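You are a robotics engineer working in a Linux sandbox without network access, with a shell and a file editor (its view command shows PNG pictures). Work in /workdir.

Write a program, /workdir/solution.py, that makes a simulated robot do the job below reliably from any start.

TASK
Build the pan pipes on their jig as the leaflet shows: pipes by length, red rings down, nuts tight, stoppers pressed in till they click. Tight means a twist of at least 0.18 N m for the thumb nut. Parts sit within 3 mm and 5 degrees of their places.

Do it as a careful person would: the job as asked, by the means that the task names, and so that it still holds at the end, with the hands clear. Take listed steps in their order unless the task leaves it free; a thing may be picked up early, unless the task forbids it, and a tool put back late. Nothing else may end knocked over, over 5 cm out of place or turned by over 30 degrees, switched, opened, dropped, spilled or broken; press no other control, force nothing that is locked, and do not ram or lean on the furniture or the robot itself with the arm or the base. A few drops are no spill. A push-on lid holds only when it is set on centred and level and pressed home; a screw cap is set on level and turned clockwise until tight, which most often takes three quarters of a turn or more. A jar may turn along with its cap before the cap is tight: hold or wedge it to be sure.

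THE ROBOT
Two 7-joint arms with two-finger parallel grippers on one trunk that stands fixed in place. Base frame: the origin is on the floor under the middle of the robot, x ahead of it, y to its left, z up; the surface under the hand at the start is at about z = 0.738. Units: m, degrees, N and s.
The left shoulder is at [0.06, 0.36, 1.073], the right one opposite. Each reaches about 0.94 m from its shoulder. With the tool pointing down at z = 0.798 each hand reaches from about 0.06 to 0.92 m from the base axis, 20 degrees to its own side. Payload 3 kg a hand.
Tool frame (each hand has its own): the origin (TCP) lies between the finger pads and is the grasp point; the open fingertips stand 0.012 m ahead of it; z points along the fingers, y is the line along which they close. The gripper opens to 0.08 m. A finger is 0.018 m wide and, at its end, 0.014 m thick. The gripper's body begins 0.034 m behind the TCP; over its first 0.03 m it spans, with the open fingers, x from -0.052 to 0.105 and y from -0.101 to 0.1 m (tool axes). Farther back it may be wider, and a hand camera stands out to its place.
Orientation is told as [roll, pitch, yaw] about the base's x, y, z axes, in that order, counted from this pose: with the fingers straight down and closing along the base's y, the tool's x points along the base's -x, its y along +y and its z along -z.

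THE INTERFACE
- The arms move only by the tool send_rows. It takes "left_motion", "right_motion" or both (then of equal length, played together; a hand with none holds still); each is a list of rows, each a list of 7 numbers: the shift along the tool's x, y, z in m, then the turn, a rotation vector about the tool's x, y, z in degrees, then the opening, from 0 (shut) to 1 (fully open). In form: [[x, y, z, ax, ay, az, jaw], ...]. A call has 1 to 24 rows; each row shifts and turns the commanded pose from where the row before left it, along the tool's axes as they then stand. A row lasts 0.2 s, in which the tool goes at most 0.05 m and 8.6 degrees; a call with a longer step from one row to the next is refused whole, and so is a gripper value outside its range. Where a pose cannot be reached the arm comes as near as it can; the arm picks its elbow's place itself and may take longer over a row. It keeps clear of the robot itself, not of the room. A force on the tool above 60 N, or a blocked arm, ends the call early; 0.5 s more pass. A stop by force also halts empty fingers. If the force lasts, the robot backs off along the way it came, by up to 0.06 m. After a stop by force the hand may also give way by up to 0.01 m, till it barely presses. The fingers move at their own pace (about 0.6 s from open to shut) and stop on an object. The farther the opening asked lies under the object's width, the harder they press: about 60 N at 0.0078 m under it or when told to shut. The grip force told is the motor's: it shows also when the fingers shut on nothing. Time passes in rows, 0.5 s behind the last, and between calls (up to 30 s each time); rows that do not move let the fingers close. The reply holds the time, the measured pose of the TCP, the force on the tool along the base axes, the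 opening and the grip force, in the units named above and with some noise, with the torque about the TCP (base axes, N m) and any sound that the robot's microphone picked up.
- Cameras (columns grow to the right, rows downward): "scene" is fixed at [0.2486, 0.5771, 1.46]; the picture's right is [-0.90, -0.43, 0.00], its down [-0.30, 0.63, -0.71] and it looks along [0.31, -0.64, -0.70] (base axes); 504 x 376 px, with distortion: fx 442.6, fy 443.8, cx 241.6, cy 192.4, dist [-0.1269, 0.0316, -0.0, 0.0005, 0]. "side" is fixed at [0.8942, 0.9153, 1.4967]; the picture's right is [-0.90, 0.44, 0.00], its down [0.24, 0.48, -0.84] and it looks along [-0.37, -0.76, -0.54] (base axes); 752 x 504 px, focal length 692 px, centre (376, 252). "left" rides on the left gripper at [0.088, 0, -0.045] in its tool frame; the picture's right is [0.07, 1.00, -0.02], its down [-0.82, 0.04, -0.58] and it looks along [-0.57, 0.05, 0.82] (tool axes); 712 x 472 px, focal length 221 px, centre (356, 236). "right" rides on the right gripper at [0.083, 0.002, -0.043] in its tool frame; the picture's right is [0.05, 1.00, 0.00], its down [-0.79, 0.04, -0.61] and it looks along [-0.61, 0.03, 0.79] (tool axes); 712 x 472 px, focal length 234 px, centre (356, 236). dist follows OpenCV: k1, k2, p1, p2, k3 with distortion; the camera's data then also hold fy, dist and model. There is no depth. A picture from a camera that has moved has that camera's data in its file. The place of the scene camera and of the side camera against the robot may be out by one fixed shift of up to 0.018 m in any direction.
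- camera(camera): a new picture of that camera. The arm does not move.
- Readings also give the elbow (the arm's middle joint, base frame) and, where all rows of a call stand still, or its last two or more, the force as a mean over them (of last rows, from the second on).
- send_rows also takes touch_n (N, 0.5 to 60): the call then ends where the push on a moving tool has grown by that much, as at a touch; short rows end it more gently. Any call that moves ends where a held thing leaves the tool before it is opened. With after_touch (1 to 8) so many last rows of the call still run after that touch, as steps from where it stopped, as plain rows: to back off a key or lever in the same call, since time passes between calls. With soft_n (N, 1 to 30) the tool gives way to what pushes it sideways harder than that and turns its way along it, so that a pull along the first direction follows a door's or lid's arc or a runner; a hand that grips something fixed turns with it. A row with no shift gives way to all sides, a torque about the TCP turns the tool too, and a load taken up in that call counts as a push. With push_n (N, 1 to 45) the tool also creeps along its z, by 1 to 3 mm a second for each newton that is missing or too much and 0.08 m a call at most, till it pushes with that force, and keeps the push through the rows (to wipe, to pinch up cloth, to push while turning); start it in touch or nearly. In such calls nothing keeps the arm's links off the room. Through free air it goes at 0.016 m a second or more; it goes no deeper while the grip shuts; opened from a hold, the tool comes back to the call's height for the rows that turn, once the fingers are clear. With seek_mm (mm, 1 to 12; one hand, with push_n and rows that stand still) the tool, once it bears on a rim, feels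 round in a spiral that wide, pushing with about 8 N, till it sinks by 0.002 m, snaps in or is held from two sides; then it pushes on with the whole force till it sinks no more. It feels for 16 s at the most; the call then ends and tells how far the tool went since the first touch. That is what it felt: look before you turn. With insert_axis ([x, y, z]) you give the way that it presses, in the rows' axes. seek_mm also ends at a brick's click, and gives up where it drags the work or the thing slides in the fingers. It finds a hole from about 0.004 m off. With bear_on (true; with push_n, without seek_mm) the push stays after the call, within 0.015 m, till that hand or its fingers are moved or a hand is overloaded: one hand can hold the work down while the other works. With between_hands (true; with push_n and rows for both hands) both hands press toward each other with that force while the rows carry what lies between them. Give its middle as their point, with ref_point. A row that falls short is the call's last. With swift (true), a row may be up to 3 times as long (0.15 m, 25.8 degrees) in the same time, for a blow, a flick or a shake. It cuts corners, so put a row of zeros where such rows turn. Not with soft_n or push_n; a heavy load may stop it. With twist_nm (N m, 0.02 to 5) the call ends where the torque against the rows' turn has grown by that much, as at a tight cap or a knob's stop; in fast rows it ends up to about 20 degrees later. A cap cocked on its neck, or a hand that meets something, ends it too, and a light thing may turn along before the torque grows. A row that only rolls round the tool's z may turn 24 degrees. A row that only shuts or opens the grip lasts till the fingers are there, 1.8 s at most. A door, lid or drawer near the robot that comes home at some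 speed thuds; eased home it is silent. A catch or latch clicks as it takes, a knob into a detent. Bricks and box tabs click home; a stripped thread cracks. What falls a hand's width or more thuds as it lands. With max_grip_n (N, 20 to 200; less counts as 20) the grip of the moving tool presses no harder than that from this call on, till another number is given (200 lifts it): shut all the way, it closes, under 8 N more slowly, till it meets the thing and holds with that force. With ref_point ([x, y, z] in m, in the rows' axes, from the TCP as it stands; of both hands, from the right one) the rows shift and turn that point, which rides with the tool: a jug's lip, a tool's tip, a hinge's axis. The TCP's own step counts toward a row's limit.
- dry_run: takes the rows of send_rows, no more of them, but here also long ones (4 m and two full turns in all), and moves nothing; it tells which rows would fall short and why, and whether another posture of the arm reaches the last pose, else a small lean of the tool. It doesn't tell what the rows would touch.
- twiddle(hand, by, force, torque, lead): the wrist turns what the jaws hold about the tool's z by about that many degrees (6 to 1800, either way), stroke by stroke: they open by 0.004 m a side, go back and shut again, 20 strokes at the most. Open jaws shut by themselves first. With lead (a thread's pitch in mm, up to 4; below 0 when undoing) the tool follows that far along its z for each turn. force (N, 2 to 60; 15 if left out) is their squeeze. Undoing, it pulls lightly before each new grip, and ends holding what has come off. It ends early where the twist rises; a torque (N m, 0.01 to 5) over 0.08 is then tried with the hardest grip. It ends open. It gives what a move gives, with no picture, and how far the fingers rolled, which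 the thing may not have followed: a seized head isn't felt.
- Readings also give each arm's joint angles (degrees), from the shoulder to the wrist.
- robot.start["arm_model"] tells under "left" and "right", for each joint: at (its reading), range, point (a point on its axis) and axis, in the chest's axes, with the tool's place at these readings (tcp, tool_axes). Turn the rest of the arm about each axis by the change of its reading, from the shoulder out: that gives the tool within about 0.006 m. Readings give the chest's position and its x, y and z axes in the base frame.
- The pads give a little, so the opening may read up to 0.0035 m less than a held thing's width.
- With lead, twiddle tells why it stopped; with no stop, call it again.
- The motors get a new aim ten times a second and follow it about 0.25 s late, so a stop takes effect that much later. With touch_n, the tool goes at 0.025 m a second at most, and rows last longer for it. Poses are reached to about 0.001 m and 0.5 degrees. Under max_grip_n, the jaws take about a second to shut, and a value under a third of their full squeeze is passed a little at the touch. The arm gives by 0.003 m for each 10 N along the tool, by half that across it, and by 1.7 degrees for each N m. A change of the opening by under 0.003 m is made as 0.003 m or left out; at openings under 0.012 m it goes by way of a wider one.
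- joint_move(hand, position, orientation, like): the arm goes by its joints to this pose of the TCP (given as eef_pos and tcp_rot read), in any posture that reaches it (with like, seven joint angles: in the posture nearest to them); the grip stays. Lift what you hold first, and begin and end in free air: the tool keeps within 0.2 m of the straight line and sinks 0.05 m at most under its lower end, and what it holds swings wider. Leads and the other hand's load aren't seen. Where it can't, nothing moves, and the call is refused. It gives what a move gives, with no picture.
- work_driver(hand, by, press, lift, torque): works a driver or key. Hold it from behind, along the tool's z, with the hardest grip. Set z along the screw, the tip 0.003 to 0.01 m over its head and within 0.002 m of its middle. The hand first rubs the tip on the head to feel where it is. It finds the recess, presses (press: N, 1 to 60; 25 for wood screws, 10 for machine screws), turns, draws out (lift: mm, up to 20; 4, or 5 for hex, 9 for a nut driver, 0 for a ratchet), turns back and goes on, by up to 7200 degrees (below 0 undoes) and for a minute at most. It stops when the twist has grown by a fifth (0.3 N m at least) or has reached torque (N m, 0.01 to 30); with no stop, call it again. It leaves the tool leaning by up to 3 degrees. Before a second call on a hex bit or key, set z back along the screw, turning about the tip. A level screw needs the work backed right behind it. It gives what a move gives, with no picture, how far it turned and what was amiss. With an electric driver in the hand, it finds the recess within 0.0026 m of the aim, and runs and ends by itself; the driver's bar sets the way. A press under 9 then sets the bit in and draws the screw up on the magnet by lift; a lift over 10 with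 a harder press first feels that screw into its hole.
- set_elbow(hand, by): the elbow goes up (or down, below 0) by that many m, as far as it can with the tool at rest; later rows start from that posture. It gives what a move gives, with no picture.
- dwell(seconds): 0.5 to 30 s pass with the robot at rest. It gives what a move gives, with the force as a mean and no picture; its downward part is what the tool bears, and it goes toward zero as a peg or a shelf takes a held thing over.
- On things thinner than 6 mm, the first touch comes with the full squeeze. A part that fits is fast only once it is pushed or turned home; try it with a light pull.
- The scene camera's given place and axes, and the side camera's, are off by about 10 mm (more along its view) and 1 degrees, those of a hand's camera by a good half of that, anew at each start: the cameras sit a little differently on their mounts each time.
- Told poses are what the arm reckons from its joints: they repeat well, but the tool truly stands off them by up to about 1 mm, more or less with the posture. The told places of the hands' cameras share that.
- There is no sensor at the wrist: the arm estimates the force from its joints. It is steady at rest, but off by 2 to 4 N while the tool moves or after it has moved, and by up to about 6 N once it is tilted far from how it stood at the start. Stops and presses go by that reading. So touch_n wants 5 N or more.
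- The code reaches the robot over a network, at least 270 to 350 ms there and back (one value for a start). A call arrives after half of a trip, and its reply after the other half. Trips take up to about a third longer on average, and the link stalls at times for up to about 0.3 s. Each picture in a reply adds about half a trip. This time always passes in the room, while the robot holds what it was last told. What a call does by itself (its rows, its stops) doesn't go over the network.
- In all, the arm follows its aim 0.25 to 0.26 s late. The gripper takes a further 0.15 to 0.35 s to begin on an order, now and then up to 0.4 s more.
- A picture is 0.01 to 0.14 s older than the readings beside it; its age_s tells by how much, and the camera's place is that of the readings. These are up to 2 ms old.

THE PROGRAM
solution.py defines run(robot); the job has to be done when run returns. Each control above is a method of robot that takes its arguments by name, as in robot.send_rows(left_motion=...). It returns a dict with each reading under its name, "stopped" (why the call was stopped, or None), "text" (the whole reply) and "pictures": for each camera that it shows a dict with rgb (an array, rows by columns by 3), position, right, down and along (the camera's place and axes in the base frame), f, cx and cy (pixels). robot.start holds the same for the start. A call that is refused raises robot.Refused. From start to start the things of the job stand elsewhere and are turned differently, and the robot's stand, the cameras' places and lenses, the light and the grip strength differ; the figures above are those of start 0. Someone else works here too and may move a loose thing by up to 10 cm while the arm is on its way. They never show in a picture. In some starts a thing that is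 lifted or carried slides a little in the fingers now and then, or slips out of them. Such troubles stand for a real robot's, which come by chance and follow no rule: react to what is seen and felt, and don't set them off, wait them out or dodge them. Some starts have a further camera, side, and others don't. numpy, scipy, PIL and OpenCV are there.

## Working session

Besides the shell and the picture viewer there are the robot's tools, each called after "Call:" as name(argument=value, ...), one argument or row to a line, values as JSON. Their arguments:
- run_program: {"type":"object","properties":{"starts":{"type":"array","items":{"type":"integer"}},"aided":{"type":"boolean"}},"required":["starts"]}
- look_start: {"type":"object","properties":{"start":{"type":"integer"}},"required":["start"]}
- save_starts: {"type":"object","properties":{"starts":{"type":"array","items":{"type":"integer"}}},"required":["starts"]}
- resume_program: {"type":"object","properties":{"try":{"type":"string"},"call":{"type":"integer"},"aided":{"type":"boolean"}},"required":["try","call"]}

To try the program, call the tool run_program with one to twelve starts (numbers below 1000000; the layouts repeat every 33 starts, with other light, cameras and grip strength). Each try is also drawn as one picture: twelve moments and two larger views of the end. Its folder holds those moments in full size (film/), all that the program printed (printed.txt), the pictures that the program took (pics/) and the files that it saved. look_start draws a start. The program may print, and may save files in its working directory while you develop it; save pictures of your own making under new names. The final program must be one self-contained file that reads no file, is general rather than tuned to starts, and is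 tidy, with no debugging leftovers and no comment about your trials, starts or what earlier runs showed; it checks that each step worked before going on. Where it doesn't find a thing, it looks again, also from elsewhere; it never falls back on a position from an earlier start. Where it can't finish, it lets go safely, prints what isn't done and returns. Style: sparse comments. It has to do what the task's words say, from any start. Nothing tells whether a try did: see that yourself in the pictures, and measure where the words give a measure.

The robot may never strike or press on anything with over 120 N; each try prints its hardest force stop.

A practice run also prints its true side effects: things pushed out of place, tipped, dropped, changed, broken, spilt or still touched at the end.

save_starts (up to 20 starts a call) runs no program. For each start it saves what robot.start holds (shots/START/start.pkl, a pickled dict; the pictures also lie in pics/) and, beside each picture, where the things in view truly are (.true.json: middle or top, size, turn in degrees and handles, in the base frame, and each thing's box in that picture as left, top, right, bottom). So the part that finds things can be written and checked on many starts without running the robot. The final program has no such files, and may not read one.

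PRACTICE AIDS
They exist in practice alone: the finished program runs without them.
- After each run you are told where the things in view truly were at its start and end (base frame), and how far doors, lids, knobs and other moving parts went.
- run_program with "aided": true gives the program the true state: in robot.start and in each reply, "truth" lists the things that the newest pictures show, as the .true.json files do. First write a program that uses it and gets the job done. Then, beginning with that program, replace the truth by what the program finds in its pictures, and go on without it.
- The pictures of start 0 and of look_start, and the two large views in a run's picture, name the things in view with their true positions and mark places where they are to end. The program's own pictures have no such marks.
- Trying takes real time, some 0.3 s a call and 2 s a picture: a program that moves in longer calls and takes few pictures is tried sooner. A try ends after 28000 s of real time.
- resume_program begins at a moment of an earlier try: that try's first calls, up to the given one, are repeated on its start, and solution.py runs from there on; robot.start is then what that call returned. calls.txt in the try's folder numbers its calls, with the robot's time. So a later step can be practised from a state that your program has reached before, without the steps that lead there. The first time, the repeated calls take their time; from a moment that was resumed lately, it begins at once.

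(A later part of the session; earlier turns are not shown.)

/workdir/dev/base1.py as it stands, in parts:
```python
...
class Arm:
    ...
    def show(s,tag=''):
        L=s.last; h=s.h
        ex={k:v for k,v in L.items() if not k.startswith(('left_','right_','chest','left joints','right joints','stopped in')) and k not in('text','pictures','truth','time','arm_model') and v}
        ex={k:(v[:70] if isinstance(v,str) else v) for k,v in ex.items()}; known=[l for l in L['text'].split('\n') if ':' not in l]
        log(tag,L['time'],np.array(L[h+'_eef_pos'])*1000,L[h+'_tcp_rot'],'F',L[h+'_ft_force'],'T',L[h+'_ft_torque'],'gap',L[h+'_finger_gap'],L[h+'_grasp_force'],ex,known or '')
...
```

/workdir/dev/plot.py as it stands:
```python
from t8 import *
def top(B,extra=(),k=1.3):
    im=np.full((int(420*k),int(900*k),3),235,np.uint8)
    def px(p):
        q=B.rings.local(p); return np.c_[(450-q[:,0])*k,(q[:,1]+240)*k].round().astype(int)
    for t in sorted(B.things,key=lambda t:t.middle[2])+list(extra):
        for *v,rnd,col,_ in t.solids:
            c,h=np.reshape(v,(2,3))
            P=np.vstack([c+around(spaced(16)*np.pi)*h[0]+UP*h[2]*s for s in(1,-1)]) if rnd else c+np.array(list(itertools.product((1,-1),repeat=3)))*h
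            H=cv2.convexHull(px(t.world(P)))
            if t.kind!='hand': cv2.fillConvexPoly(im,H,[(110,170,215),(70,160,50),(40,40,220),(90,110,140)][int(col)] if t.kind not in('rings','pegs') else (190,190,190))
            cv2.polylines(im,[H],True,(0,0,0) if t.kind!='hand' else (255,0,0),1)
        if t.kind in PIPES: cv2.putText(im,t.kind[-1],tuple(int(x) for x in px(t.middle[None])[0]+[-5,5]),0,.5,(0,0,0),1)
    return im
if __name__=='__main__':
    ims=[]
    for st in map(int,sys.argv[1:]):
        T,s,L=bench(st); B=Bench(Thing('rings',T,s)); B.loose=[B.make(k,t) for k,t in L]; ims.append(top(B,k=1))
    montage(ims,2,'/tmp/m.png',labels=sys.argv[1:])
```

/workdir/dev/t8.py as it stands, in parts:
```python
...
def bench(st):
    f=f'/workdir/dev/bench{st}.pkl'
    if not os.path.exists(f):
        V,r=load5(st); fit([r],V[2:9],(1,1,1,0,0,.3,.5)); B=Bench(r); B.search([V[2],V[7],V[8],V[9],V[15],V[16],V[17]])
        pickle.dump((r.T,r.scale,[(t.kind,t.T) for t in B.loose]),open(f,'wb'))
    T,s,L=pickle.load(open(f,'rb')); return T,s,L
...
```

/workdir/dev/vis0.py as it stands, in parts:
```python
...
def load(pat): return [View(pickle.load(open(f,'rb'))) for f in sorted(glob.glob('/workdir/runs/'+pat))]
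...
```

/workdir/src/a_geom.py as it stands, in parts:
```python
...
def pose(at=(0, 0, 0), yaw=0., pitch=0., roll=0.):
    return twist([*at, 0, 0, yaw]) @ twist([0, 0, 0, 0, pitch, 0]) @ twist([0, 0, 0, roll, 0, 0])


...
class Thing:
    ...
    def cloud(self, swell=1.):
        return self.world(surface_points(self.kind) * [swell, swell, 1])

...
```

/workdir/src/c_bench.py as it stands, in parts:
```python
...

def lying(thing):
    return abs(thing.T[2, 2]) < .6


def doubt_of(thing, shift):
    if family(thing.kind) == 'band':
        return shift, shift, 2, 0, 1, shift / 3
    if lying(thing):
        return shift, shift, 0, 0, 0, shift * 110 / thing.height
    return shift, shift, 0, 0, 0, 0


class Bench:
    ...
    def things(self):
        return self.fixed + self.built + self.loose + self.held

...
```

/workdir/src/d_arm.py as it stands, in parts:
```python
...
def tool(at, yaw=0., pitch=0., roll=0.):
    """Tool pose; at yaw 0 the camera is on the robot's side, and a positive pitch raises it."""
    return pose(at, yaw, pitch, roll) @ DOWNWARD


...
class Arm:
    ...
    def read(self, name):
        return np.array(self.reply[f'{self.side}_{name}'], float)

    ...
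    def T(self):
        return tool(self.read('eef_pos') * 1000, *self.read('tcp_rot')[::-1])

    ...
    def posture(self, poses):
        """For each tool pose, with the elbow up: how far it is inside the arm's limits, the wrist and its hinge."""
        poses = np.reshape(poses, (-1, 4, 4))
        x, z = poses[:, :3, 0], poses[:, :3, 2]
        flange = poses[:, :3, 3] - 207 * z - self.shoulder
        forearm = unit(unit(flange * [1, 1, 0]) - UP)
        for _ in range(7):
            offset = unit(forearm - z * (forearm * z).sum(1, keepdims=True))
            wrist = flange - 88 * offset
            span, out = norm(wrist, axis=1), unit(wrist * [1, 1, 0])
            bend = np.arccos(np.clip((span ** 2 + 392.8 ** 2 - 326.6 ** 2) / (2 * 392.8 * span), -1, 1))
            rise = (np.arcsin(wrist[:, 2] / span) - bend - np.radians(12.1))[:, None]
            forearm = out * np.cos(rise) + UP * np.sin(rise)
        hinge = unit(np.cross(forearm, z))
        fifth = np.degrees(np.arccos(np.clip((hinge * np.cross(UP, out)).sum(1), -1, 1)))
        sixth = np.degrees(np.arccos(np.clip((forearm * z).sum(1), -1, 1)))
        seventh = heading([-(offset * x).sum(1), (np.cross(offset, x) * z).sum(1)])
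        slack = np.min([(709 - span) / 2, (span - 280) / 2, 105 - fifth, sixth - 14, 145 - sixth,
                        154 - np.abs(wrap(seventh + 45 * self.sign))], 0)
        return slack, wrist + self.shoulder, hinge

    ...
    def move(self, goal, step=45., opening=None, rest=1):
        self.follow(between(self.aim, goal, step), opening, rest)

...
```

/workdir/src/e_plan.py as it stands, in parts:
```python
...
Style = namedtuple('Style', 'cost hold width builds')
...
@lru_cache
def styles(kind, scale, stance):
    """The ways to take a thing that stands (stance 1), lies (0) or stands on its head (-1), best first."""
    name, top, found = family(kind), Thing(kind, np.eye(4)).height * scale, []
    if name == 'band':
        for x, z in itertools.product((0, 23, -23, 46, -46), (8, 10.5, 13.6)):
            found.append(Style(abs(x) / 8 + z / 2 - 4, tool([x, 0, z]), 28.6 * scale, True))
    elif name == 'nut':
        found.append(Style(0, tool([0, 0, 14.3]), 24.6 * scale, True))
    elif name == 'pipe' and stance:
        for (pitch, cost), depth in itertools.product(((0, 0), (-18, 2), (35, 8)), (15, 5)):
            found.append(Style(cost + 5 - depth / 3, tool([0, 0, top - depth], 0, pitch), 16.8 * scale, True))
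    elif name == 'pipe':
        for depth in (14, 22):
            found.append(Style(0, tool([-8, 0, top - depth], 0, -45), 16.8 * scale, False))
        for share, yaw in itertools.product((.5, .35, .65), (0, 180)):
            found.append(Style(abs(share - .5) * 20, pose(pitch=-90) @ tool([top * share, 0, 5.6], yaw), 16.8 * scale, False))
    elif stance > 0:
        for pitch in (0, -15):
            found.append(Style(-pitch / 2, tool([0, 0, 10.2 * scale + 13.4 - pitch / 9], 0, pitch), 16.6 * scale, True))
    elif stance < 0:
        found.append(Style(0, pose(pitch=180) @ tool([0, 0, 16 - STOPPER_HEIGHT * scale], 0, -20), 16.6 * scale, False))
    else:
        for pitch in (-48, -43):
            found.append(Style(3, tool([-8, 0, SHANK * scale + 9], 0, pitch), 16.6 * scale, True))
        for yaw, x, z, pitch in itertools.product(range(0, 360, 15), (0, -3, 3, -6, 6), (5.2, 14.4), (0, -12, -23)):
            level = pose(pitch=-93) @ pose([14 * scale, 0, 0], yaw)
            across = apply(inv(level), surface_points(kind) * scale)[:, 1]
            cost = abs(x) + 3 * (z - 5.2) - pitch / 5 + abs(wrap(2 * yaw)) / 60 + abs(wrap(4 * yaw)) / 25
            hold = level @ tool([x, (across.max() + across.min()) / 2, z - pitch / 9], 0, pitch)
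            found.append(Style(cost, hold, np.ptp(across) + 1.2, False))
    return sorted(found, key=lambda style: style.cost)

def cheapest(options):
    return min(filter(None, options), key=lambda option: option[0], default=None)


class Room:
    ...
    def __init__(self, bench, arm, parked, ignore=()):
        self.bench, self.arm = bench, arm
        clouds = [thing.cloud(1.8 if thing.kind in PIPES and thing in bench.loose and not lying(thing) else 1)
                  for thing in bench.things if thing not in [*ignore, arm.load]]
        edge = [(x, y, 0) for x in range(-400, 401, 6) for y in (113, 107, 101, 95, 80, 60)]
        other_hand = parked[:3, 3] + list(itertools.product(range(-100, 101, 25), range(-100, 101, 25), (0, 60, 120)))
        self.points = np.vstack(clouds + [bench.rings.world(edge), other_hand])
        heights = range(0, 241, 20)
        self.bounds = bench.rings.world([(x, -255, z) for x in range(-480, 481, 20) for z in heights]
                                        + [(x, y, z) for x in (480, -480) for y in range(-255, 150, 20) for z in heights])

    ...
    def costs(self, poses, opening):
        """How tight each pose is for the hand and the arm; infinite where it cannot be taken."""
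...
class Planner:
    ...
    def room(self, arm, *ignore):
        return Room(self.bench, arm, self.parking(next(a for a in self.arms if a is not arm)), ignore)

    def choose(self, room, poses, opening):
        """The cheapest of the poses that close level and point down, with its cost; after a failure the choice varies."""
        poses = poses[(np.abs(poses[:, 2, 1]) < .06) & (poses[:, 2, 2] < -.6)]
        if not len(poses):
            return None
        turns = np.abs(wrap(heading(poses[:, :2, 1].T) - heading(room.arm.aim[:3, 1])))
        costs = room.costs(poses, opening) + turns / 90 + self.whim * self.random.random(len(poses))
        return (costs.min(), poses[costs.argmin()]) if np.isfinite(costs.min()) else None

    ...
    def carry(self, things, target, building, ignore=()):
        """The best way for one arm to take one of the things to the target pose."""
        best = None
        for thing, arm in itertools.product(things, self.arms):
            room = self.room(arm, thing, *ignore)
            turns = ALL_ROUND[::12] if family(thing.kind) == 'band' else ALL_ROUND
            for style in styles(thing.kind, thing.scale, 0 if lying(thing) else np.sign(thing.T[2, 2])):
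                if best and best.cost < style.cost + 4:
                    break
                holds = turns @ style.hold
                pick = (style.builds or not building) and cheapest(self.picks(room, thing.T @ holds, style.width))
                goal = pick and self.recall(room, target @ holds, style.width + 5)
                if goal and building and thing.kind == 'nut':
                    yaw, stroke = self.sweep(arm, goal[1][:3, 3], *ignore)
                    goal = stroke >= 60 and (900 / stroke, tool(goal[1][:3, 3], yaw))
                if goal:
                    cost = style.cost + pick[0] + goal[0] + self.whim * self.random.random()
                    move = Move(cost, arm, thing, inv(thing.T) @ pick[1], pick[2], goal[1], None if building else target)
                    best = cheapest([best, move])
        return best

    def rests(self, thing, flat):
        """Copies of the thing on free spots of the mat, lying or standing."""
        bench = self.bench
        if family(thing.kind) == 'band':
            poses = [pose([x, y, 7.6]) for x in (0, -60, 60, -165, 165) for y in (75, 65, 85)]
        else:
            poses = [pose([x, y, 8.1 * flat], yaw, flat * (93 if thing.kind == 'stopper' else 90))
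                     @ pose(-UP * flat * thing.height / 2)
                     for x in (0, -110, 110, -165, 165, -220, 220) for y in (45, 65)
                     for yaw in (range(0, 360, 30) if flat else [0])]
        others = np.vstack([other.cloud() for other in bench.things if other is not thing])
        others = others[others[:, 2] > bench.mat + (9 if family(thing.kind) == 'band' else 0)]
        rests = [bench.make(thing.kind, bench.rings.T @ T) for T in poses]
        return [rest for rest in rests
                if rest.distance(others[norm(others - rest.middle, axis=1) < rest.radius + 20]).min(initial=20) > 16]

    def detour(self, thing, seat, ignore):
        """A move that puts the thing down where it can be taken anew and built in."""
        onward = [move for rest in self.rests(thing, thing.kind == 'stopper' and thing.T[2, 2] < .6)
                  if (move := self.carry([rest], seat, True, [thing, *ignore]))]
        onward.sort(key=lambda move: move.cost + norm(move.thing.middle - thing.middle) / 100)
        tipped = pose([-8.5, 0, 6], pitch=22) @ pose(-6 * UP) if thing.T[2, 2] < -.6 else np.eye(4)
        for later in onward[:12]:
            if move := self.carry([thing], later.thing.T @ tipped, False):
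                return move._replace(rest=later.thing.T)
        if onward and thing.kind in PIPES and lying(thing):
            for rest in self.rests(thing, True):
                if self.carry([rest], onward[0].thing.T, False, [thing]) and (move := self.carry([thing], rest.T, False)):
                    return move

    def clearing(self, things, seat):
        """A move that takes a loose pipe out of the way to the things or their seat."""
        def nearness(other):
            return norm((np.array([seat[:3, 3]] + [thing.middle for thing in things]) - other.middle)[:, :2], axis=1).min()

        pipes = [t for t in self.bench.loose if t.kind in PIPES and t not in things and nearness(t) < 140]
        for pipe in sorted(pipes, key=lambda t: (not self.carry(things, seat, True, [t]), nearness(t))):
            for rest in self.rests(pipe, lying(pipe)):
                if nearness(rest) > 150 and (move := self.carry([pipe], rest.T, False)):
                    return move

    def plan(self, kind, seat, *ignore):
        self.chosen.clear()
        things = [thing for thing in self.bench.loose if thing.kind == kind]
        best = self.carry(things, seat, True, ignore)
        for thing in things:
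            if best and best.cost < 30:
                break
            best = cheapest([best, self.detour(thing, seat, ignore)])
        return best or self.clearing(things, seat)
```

```bash
cd /workdir/src && export OMP_NUM_THREADS=1 && python3 - <<'E'
import pickle
S=pickle.load(open('/workdir/shots/0/start.pkl','rb'))
for h in ('left','right'): print([j['range'] for j in S['arm_model'][h]['joints']] if 'joints' in S['arm_model'][h] else S['arm_model'][h])
d=open('d_arm.py').read()
d=d.replace("rise = (np.arcsin(wrist[:, 2] / span) - bend - np.radians(12.1))[:, None]","rise = np.maximum(np.arcsin(wrist[:, 2] / span) - bend - np.radians(12.1), -1.5)[:, None]")
d=d.replace("105 - fifth, sixth - 14, 145 - sixth,","105 - fifth, 145 - sixth,")
open('d_arm.py','w').write(d)
e=open('e_plan.py').read()
e=e.replace("costs = room.costs(poses, opening) + turns / 90 + self.whim * self.random.random(len(poses))","costs = (room.costs(poses, opening) + turns / 90 + 3 * np.abs(poses[:, 2, 0])\n                 + self.whim * self.random.random(len(poses)))")
e=e.replace("Style(3, tool([-8, 0, SHANK * scale + 9]","Style(0, tool([-8, 0, SHANK * scale + 9]")
e=e.replace('''        for thing in things:
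            if best and best.cost < 30:
                break
            best = cheapest([best, self.detour(thing, seat, ignore)])
        return''','''        for _, alike in itertools.groupby(sorted(things, key=stance), stance):
            if not best or best.cost > 30:
                best = cheapest([best, self.detour(list(alike), seat, ignore)])
        return''')
old=e[e.index('    def detour(self'):e.index('    def clearing(self')]
new='''    def detour(self, things, seat, ignore):
        """A move that puts one of the things, which all lie alike, down where it can be taken anew and built in."""
        thing = things[0]
        onward = [move for rest in self.rests(thing, thing.kind == 'stopper' and stance(thing) < 1)
                  if (move := self.carry([rest], seat, True, ignore))]
        onward.sort(key=lambda move: move.cost)
        tipped = pose([-8.5, 0, 6], pitch=22) @ pose(-6 * UP) if stance(thing) < 0 else np.eye(4)
        for later in onward[:12]:
            if move := self.carry(things, later.thing.T @ tipped, False):
                return move._replace(rest=later.thing.T)
        if onward and thing.kind in PIPES and not stance(thing):
            for rest in self.rests(thing, True):
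                if self.carry([rest], onward[0].thing.T, False, [thing]) and (move := self.carry(things, rest.T, False)):
                    return move

'''
e=e.replace(old,new)
e=e.replace("0 if lying(thing) else np.sign(thing.T[2, 2])","stance(thing)").replace("not lying(thing)","stance(thing)").replace("lying(pipe)","not stance(pipe)")
e=e.replace('''def styles(kind, scale, stance):
    """The ways to take a thing that stands (stance 1), lies (0) or stands on its head (-1), best first."""''','''def styles(kind, scale, standing):
    """The ways to take a thing in that stance, best first."""''').replace("and stance:","and standing:").replace("elif stance > 0","elif standing > 0").replace("elif stance < 0","elif standing < 0")
e=e.replace("others = np.vstack([other.cloud() for other in bench.things if other is not thing])","others = np.vstack([other.cloud() for other in bench.things if other is not thing or thing.radius < 30])")
e=e.replace("self.carry([rest], seat, True, ignore))]","self.carry([rest], seat, True, [thing, *ignore]))]")
open('e_plan.py','w').write(e)
c=open('c_bench.py').read()
c=c.replace('''def lying(thing):
    return abs(thing.T[2, 2]) < .6
''','''def stance(thing):
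    """1 if it stands, 0 if it lies, -1 if it stands on its head."""
    return round(thing.T[2, 2] * .8)
''').replace("if lying(thing):","if not stance(thing):")
open('c_bench.py','w').write(c)
E
grep -n "lying(" *.py; cd ../dev; (timeout 550 python3 t8.py 1 3 7 17 33 36 > /tmp/o1 2>&1 & timeout 550 python3 t8.py 4 8 14 18 43 67 > /tmp/o2 2>&1; wait); cat /tmp/o1 /tmp/o2
```

```text
{'at': [5.66, 3.94, 3.15, 110.71, -0.25, 65.34, 8.85], 'range': [[-164.0, 164.0], [-99.0, 99.0], [-164.0, 164.0], [6.0, 174.0], [-164.0, 164.0], [-33.0, 179.0], [-209.0, 119.0]], 'point': [[0.06, 0.36, 0.0], [0.06, 0.36, 0.0], [0.0816, 0.3579, 0.3153], [0.1629, 0.3452, 0.3096], [0.5418, 0.2863, 0.2245], [0.5418, 0.2863, 0.2245], [0.6288, 0.2726, 0.1175]], 'axis': [[0.0, 0.0, -1.0], [0.0986, 0.9951, 0.0], [-0.0684, 0.0068, -0.9976], [0.153, 0.9882, -0.0038], [-0.898, 0.1406, 0.417], [0.1548, 0.988, 0.0001], [-0.0003, -0.0001, 1.0]], 'slides': [False, False, False, False, False, False, False], 'tcp': [0.6288, 0.2727, 0.0175], 'tool_axes': [[-1.0, 0.001, -0.0003], [0.001, 1.0, 0.0001], [0.0003, 0.0001, -1.0]]}
{'at': [10.18, -10.69, 6.54, 137.85, 1.53, 52.83, 15.67], 'range': [[-164.0, 164.0], [-99.0, 99.0], [-164.0, 164.0], [6.0, 174.0], [-164.0, 164.0], [-33.0, 179.0], [-209.0, 119.0]], 'point': [[0.06, -0.36, 0.0], [0.06, -0.36, 0.0], [0.0023, -0.3704, 0.3105], [0.0799, -0.3469, 0.3257], [0.4218, -0.2486, 0.1591], [0.4218, -0.2486, 0.1591], [0.5064, -0.2248, 0.0521]], 'axis': [[0.0, 0.0, 1.0], [-0.1767, 0.9843, 0.0], [-0.1826, -0.0328, 0.9826], [-0.2857, 0.9581, -0.0211], [0.7667, 0.2153, -0.6048], [-0.2703, 0.9628, 0.0001], [-0.0008, -0.0001, -1.0]], 'slides': [False, False, False, False, False, False, False], 'tcp': [0.5063, -0.2248, -0.0479], 'tool_axes': [[-1.0, -0.0002, 0.0008], [-0.0002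, 1.0, -0.0001], [-0.0008, -0.0001, -1.0]]}
4 [608.  55.] | L-76/0 c9, L-76/0 c7, L30/0 c7, R14/0 c5>L85/0 c9 
    R29/-18 c8, L-61/0 c10, R104/-18 c12, R104/-18 c13, L-46/0 c7, L-46/0 c11, L-46/0 c7, R104/0 c9 
    L-46/0 c11, L-76/0 c12, L-166/0 c10>R104/-48 c12 9s, L-166/0 c14>R104/-48 c12 10s, L-76/0 c22>R104/-43 c13 16s, L-166/0 c10>R89/-43 c13 12s, R74/0 c18>R89/-48 c12 11s, R134/0 c25>R104/-48 c13 9s
8 [ 500. -123.] | R85/0 c9, L-95/0 c10, R160/0 c7, pipe 8:R160/0 c11>pipe 4:R160/0 c4>R125/0 c11 4s 
    R130/0 c4, R100/0 c9, L-95/0 c7, R85/-18 c11, R85/-18 c9, R85/0 c8, L-125/0 c9, R85/0 c7 
    R85/0 c8, R85/0 c9, R85/0 c11, R85/-43 c15, R85/0 c13, R-96/3 c21>R115/-43 c13 16s, R160/0 c22>R85/-43 c12 11s, R70/0 c26>R85/-48 c10 8s
14 [591. -26.] | R85/0 c10, R85/0 c7, pipe 8:R85/0 c4>R165/0 c11, pipe 1:L-5/0 c3>L80/0 c10 
    R160/0 c4, L-95/0 c11, L-95/0 c8, R85/-18 c13, R85/-18 c8, R85/0 c9, L-65/0 c9, R85/0 c8 
    L-65/0 c9, L-95/0 c12, R85/-48 c12, R85/0 c13, R85/0 c13, R100/-43 c17, R175/0 c16>R100/-48 c12 11s, L-5/0 c23>R85/-48 c10 9s
18 [582. 123.] | L-83/0 c9, L-83/0 c8, R85/0 c7, L80/0 c19 
    L52/0 c4, R82/-18 c14, R97/-18 c12, L-53/0 c12, L-53/0 c7, R97/-18 c9, L-53/0 c7, R97/0 c9 
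    L-83/-48 c13, R97/-48 c17, L-158/0 c14>R97/-48 c11 21s, R-173/0 c16>R97/-48 c12 22s, R82/-12 c19>R97/-43 c11 23s, R97/0 c19>R82/-43 c12 20s, R-23/0 c26>R82/-48 c11 15s, L-68/-12 c27>R97/-48 c10 10s
43 [ 432. -208.] | R76/0 c9, L-104/0 c11 NOROUTE, R150/0 c13, pipe 2:L-104/0 c5>R125/0 c11 
    R121/0 c3, L-104/0 c9, L-104/0 c8, R76/-18 c12, R76/-18 c9, R76/-18 c9, R76/0 c8, R76/0 c8 
    L-104/0 c11 NOROUTE, L-104/0 c17 NOROUTE, L-29/-23 c20>R76/-48 c10 27s, R136/-23 c29>R76/-43 c11 25s, L-103/-27 c30>R76/-43 c10 22s, L-104/-23 c30>R91/-43 c11 18s, L-103/-15 c33 NOROUTE>R76/-43 c10 16s, L-74/-23 c35>R76/-48 c10 11s
67 [626.  11.] | L-85/0 c10, L-85/0 c9, R170/0 c6, L85/0 c11 
    R50/-18 c9, R95/-18 c11, L-85/0 c10, L-115/0 c13, L-115/0 c8, R95/0 c8, R95/0 c9, L-115/0 c22 
    L-100/-48 c10, R95/-48 c25, R5/0 c6>R95/-48 c10, R20/0 c15>R95/-48 c10 21s, R-10/0 c17>R95/-43 c12 18s, R95/0 c17>R80/-43 c12 17s, L-115/-12 c31>R80/-48 c11 17s, R5/0 c43>R95/-48 c10 12s
```

```bash
cd /workdir; sed -n '/^def run/,$p' runs/005_start1/solution.py; cat dev/base1.py | sed -n '1,200p' | grep -n "pickle\|log" ; tail -5 runs/008_start0/calls.txt; grep -i "stopped\|touch" runs/008_start0/log.txt | cut -c1-260 | head -8
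```

```text
def run(robot):
    b=Bot(robot)
    th=robot.start['truth']; th=th['things'] if isinstance(th,dict) else th
    c=np.array([t['centre'] for t in th if t['name']=='cane pipe']); m=c.mean(0); m[2]=.75
    b.go('left',[0.58,0.16,1.11],[0,30,0]) if b.pose('left')[0][1]<.16 else None
    b.go('right',[0.58,-0.24,1.11],[0,30,0])
    b.go('left',[0.58,0.16,1.11],[0,30,0])
    b.pic('left','over'); b.pic('right','over')
    b.go('left',[0.45,0.45,1.12],[0,0,0])
    for h,sg in (('right',-1),('left',1)):
        tg=m+[-.12,sg*.04,0]
        for off,d,rpy in [((0,0,0),.2,(0,30,0)),((0,0,0),.24,(0,-5,0)),((0,-sg*.03,0),.24,(0,5,-sg*100)),((0,0,0),.22,(0,30,-sg*50)),((0,0,0),.24,(0,5,sg*60))]:
            p,R=aim(tg+off,d,rpy)
            if abs(b.pose(h)[0][2]-1.11)<.03: b.go(h,[p[0],p[1],1.08],R)
            b.go(h,p,R); b.last=robot.dwell(seconds=.5); b.pic(h,'cal')
            print(h,p.round(4),b.last[h+'_eef_pos'],b.last[h+'_tcp_rot'],b.last[h+'_joint angles'],file=open('log.txt','a'))
        b.go(h,[p[0],p[1],1.08],[0,0,0])
        for off,rpy in [((0,sg*.22,.31),(0,30,0)),((0,sg*.34,.31),(0,30,0)),((-.05,sg*.28,.27),(0,0,0))]:
            b.go(h,m+off,rpy); b.last=robot.dwell(seconds=.5); b.pic(h,'pipes')
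        b.go(h,[0.45,sg*0.45,1.12],[0,0,0])
1:import numpy as np, cv2, pickle, time
6:def log(*a): print(*a,file=open('log.txt','a'))
17:        log(tag,L['time'],np.array(L[h+'_eef_pos'])*1000,L[h+'_tcp_rot'],'F',L[h+'_ft_force'],'T',L[h+'_ft_torque'],'gap',L[h+'_finger_gap'],L[h+'_grasp_force'],ex,known or '')
43:        pickle.dump(P,open(f'p{N[0]:03d}_{c}_{tag}.pkl','wb')); N[0]+=1
48:        log('  TRUE',t and (t['name'],t['centre'],t['yaw'],t['tilt'],t['foot_top_z'],{k:v for k,v in t.items() if k not in('name','centre','yaw','tilt','foot_top_z','box','size')}))
153 416.9 s camera
154 420.5 s send_rows
155 421.9 s send_rows
156 424.8 s send_rows
157 425.1 s camera
 301.6 [ 585.9 -152.8  839.7] [-0.8, -0.9, 74.4] F [-0.7, -0.5, -0.4] T [-0.03, -0.03, 0.02] gap 0.0361 0.0 {'stopped': 'stopped in row 4 (right hand): the torque grew by the amount asked; th'} 
touch 343.0 [606.7   8.5 920.8] [0.0, 0.1, 83.0] F [0.1, -1.3, 1.3] T [0.06, 0.07, 0.17] gap 0.0163 23.1 {'stopped': 'stopped in row 24 (right hand): the force on the tool changed by as mu'} 
touch 372.2 [606.6   9.4 940.5] [0.0, 0.0, 83.1] F [0.3, -1.9, 1.7] T [0.1, 0.16, 0.17] gap 0.0148 37.4 {'stopped': 'stopped in row 20 (right hand): the force on the tool changed by as mu'} 
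touch 420.5 [450.8  98.8 935.1] [0.1, -0.1, -40.0] F [0.9, 1.2, -2.0] T [-0.03, -0.01, 0.01] gap 0.0161 23.0 {'stopped': 'stopped in row 13 (left hand): the force on the tool changed by as muc'} 
```

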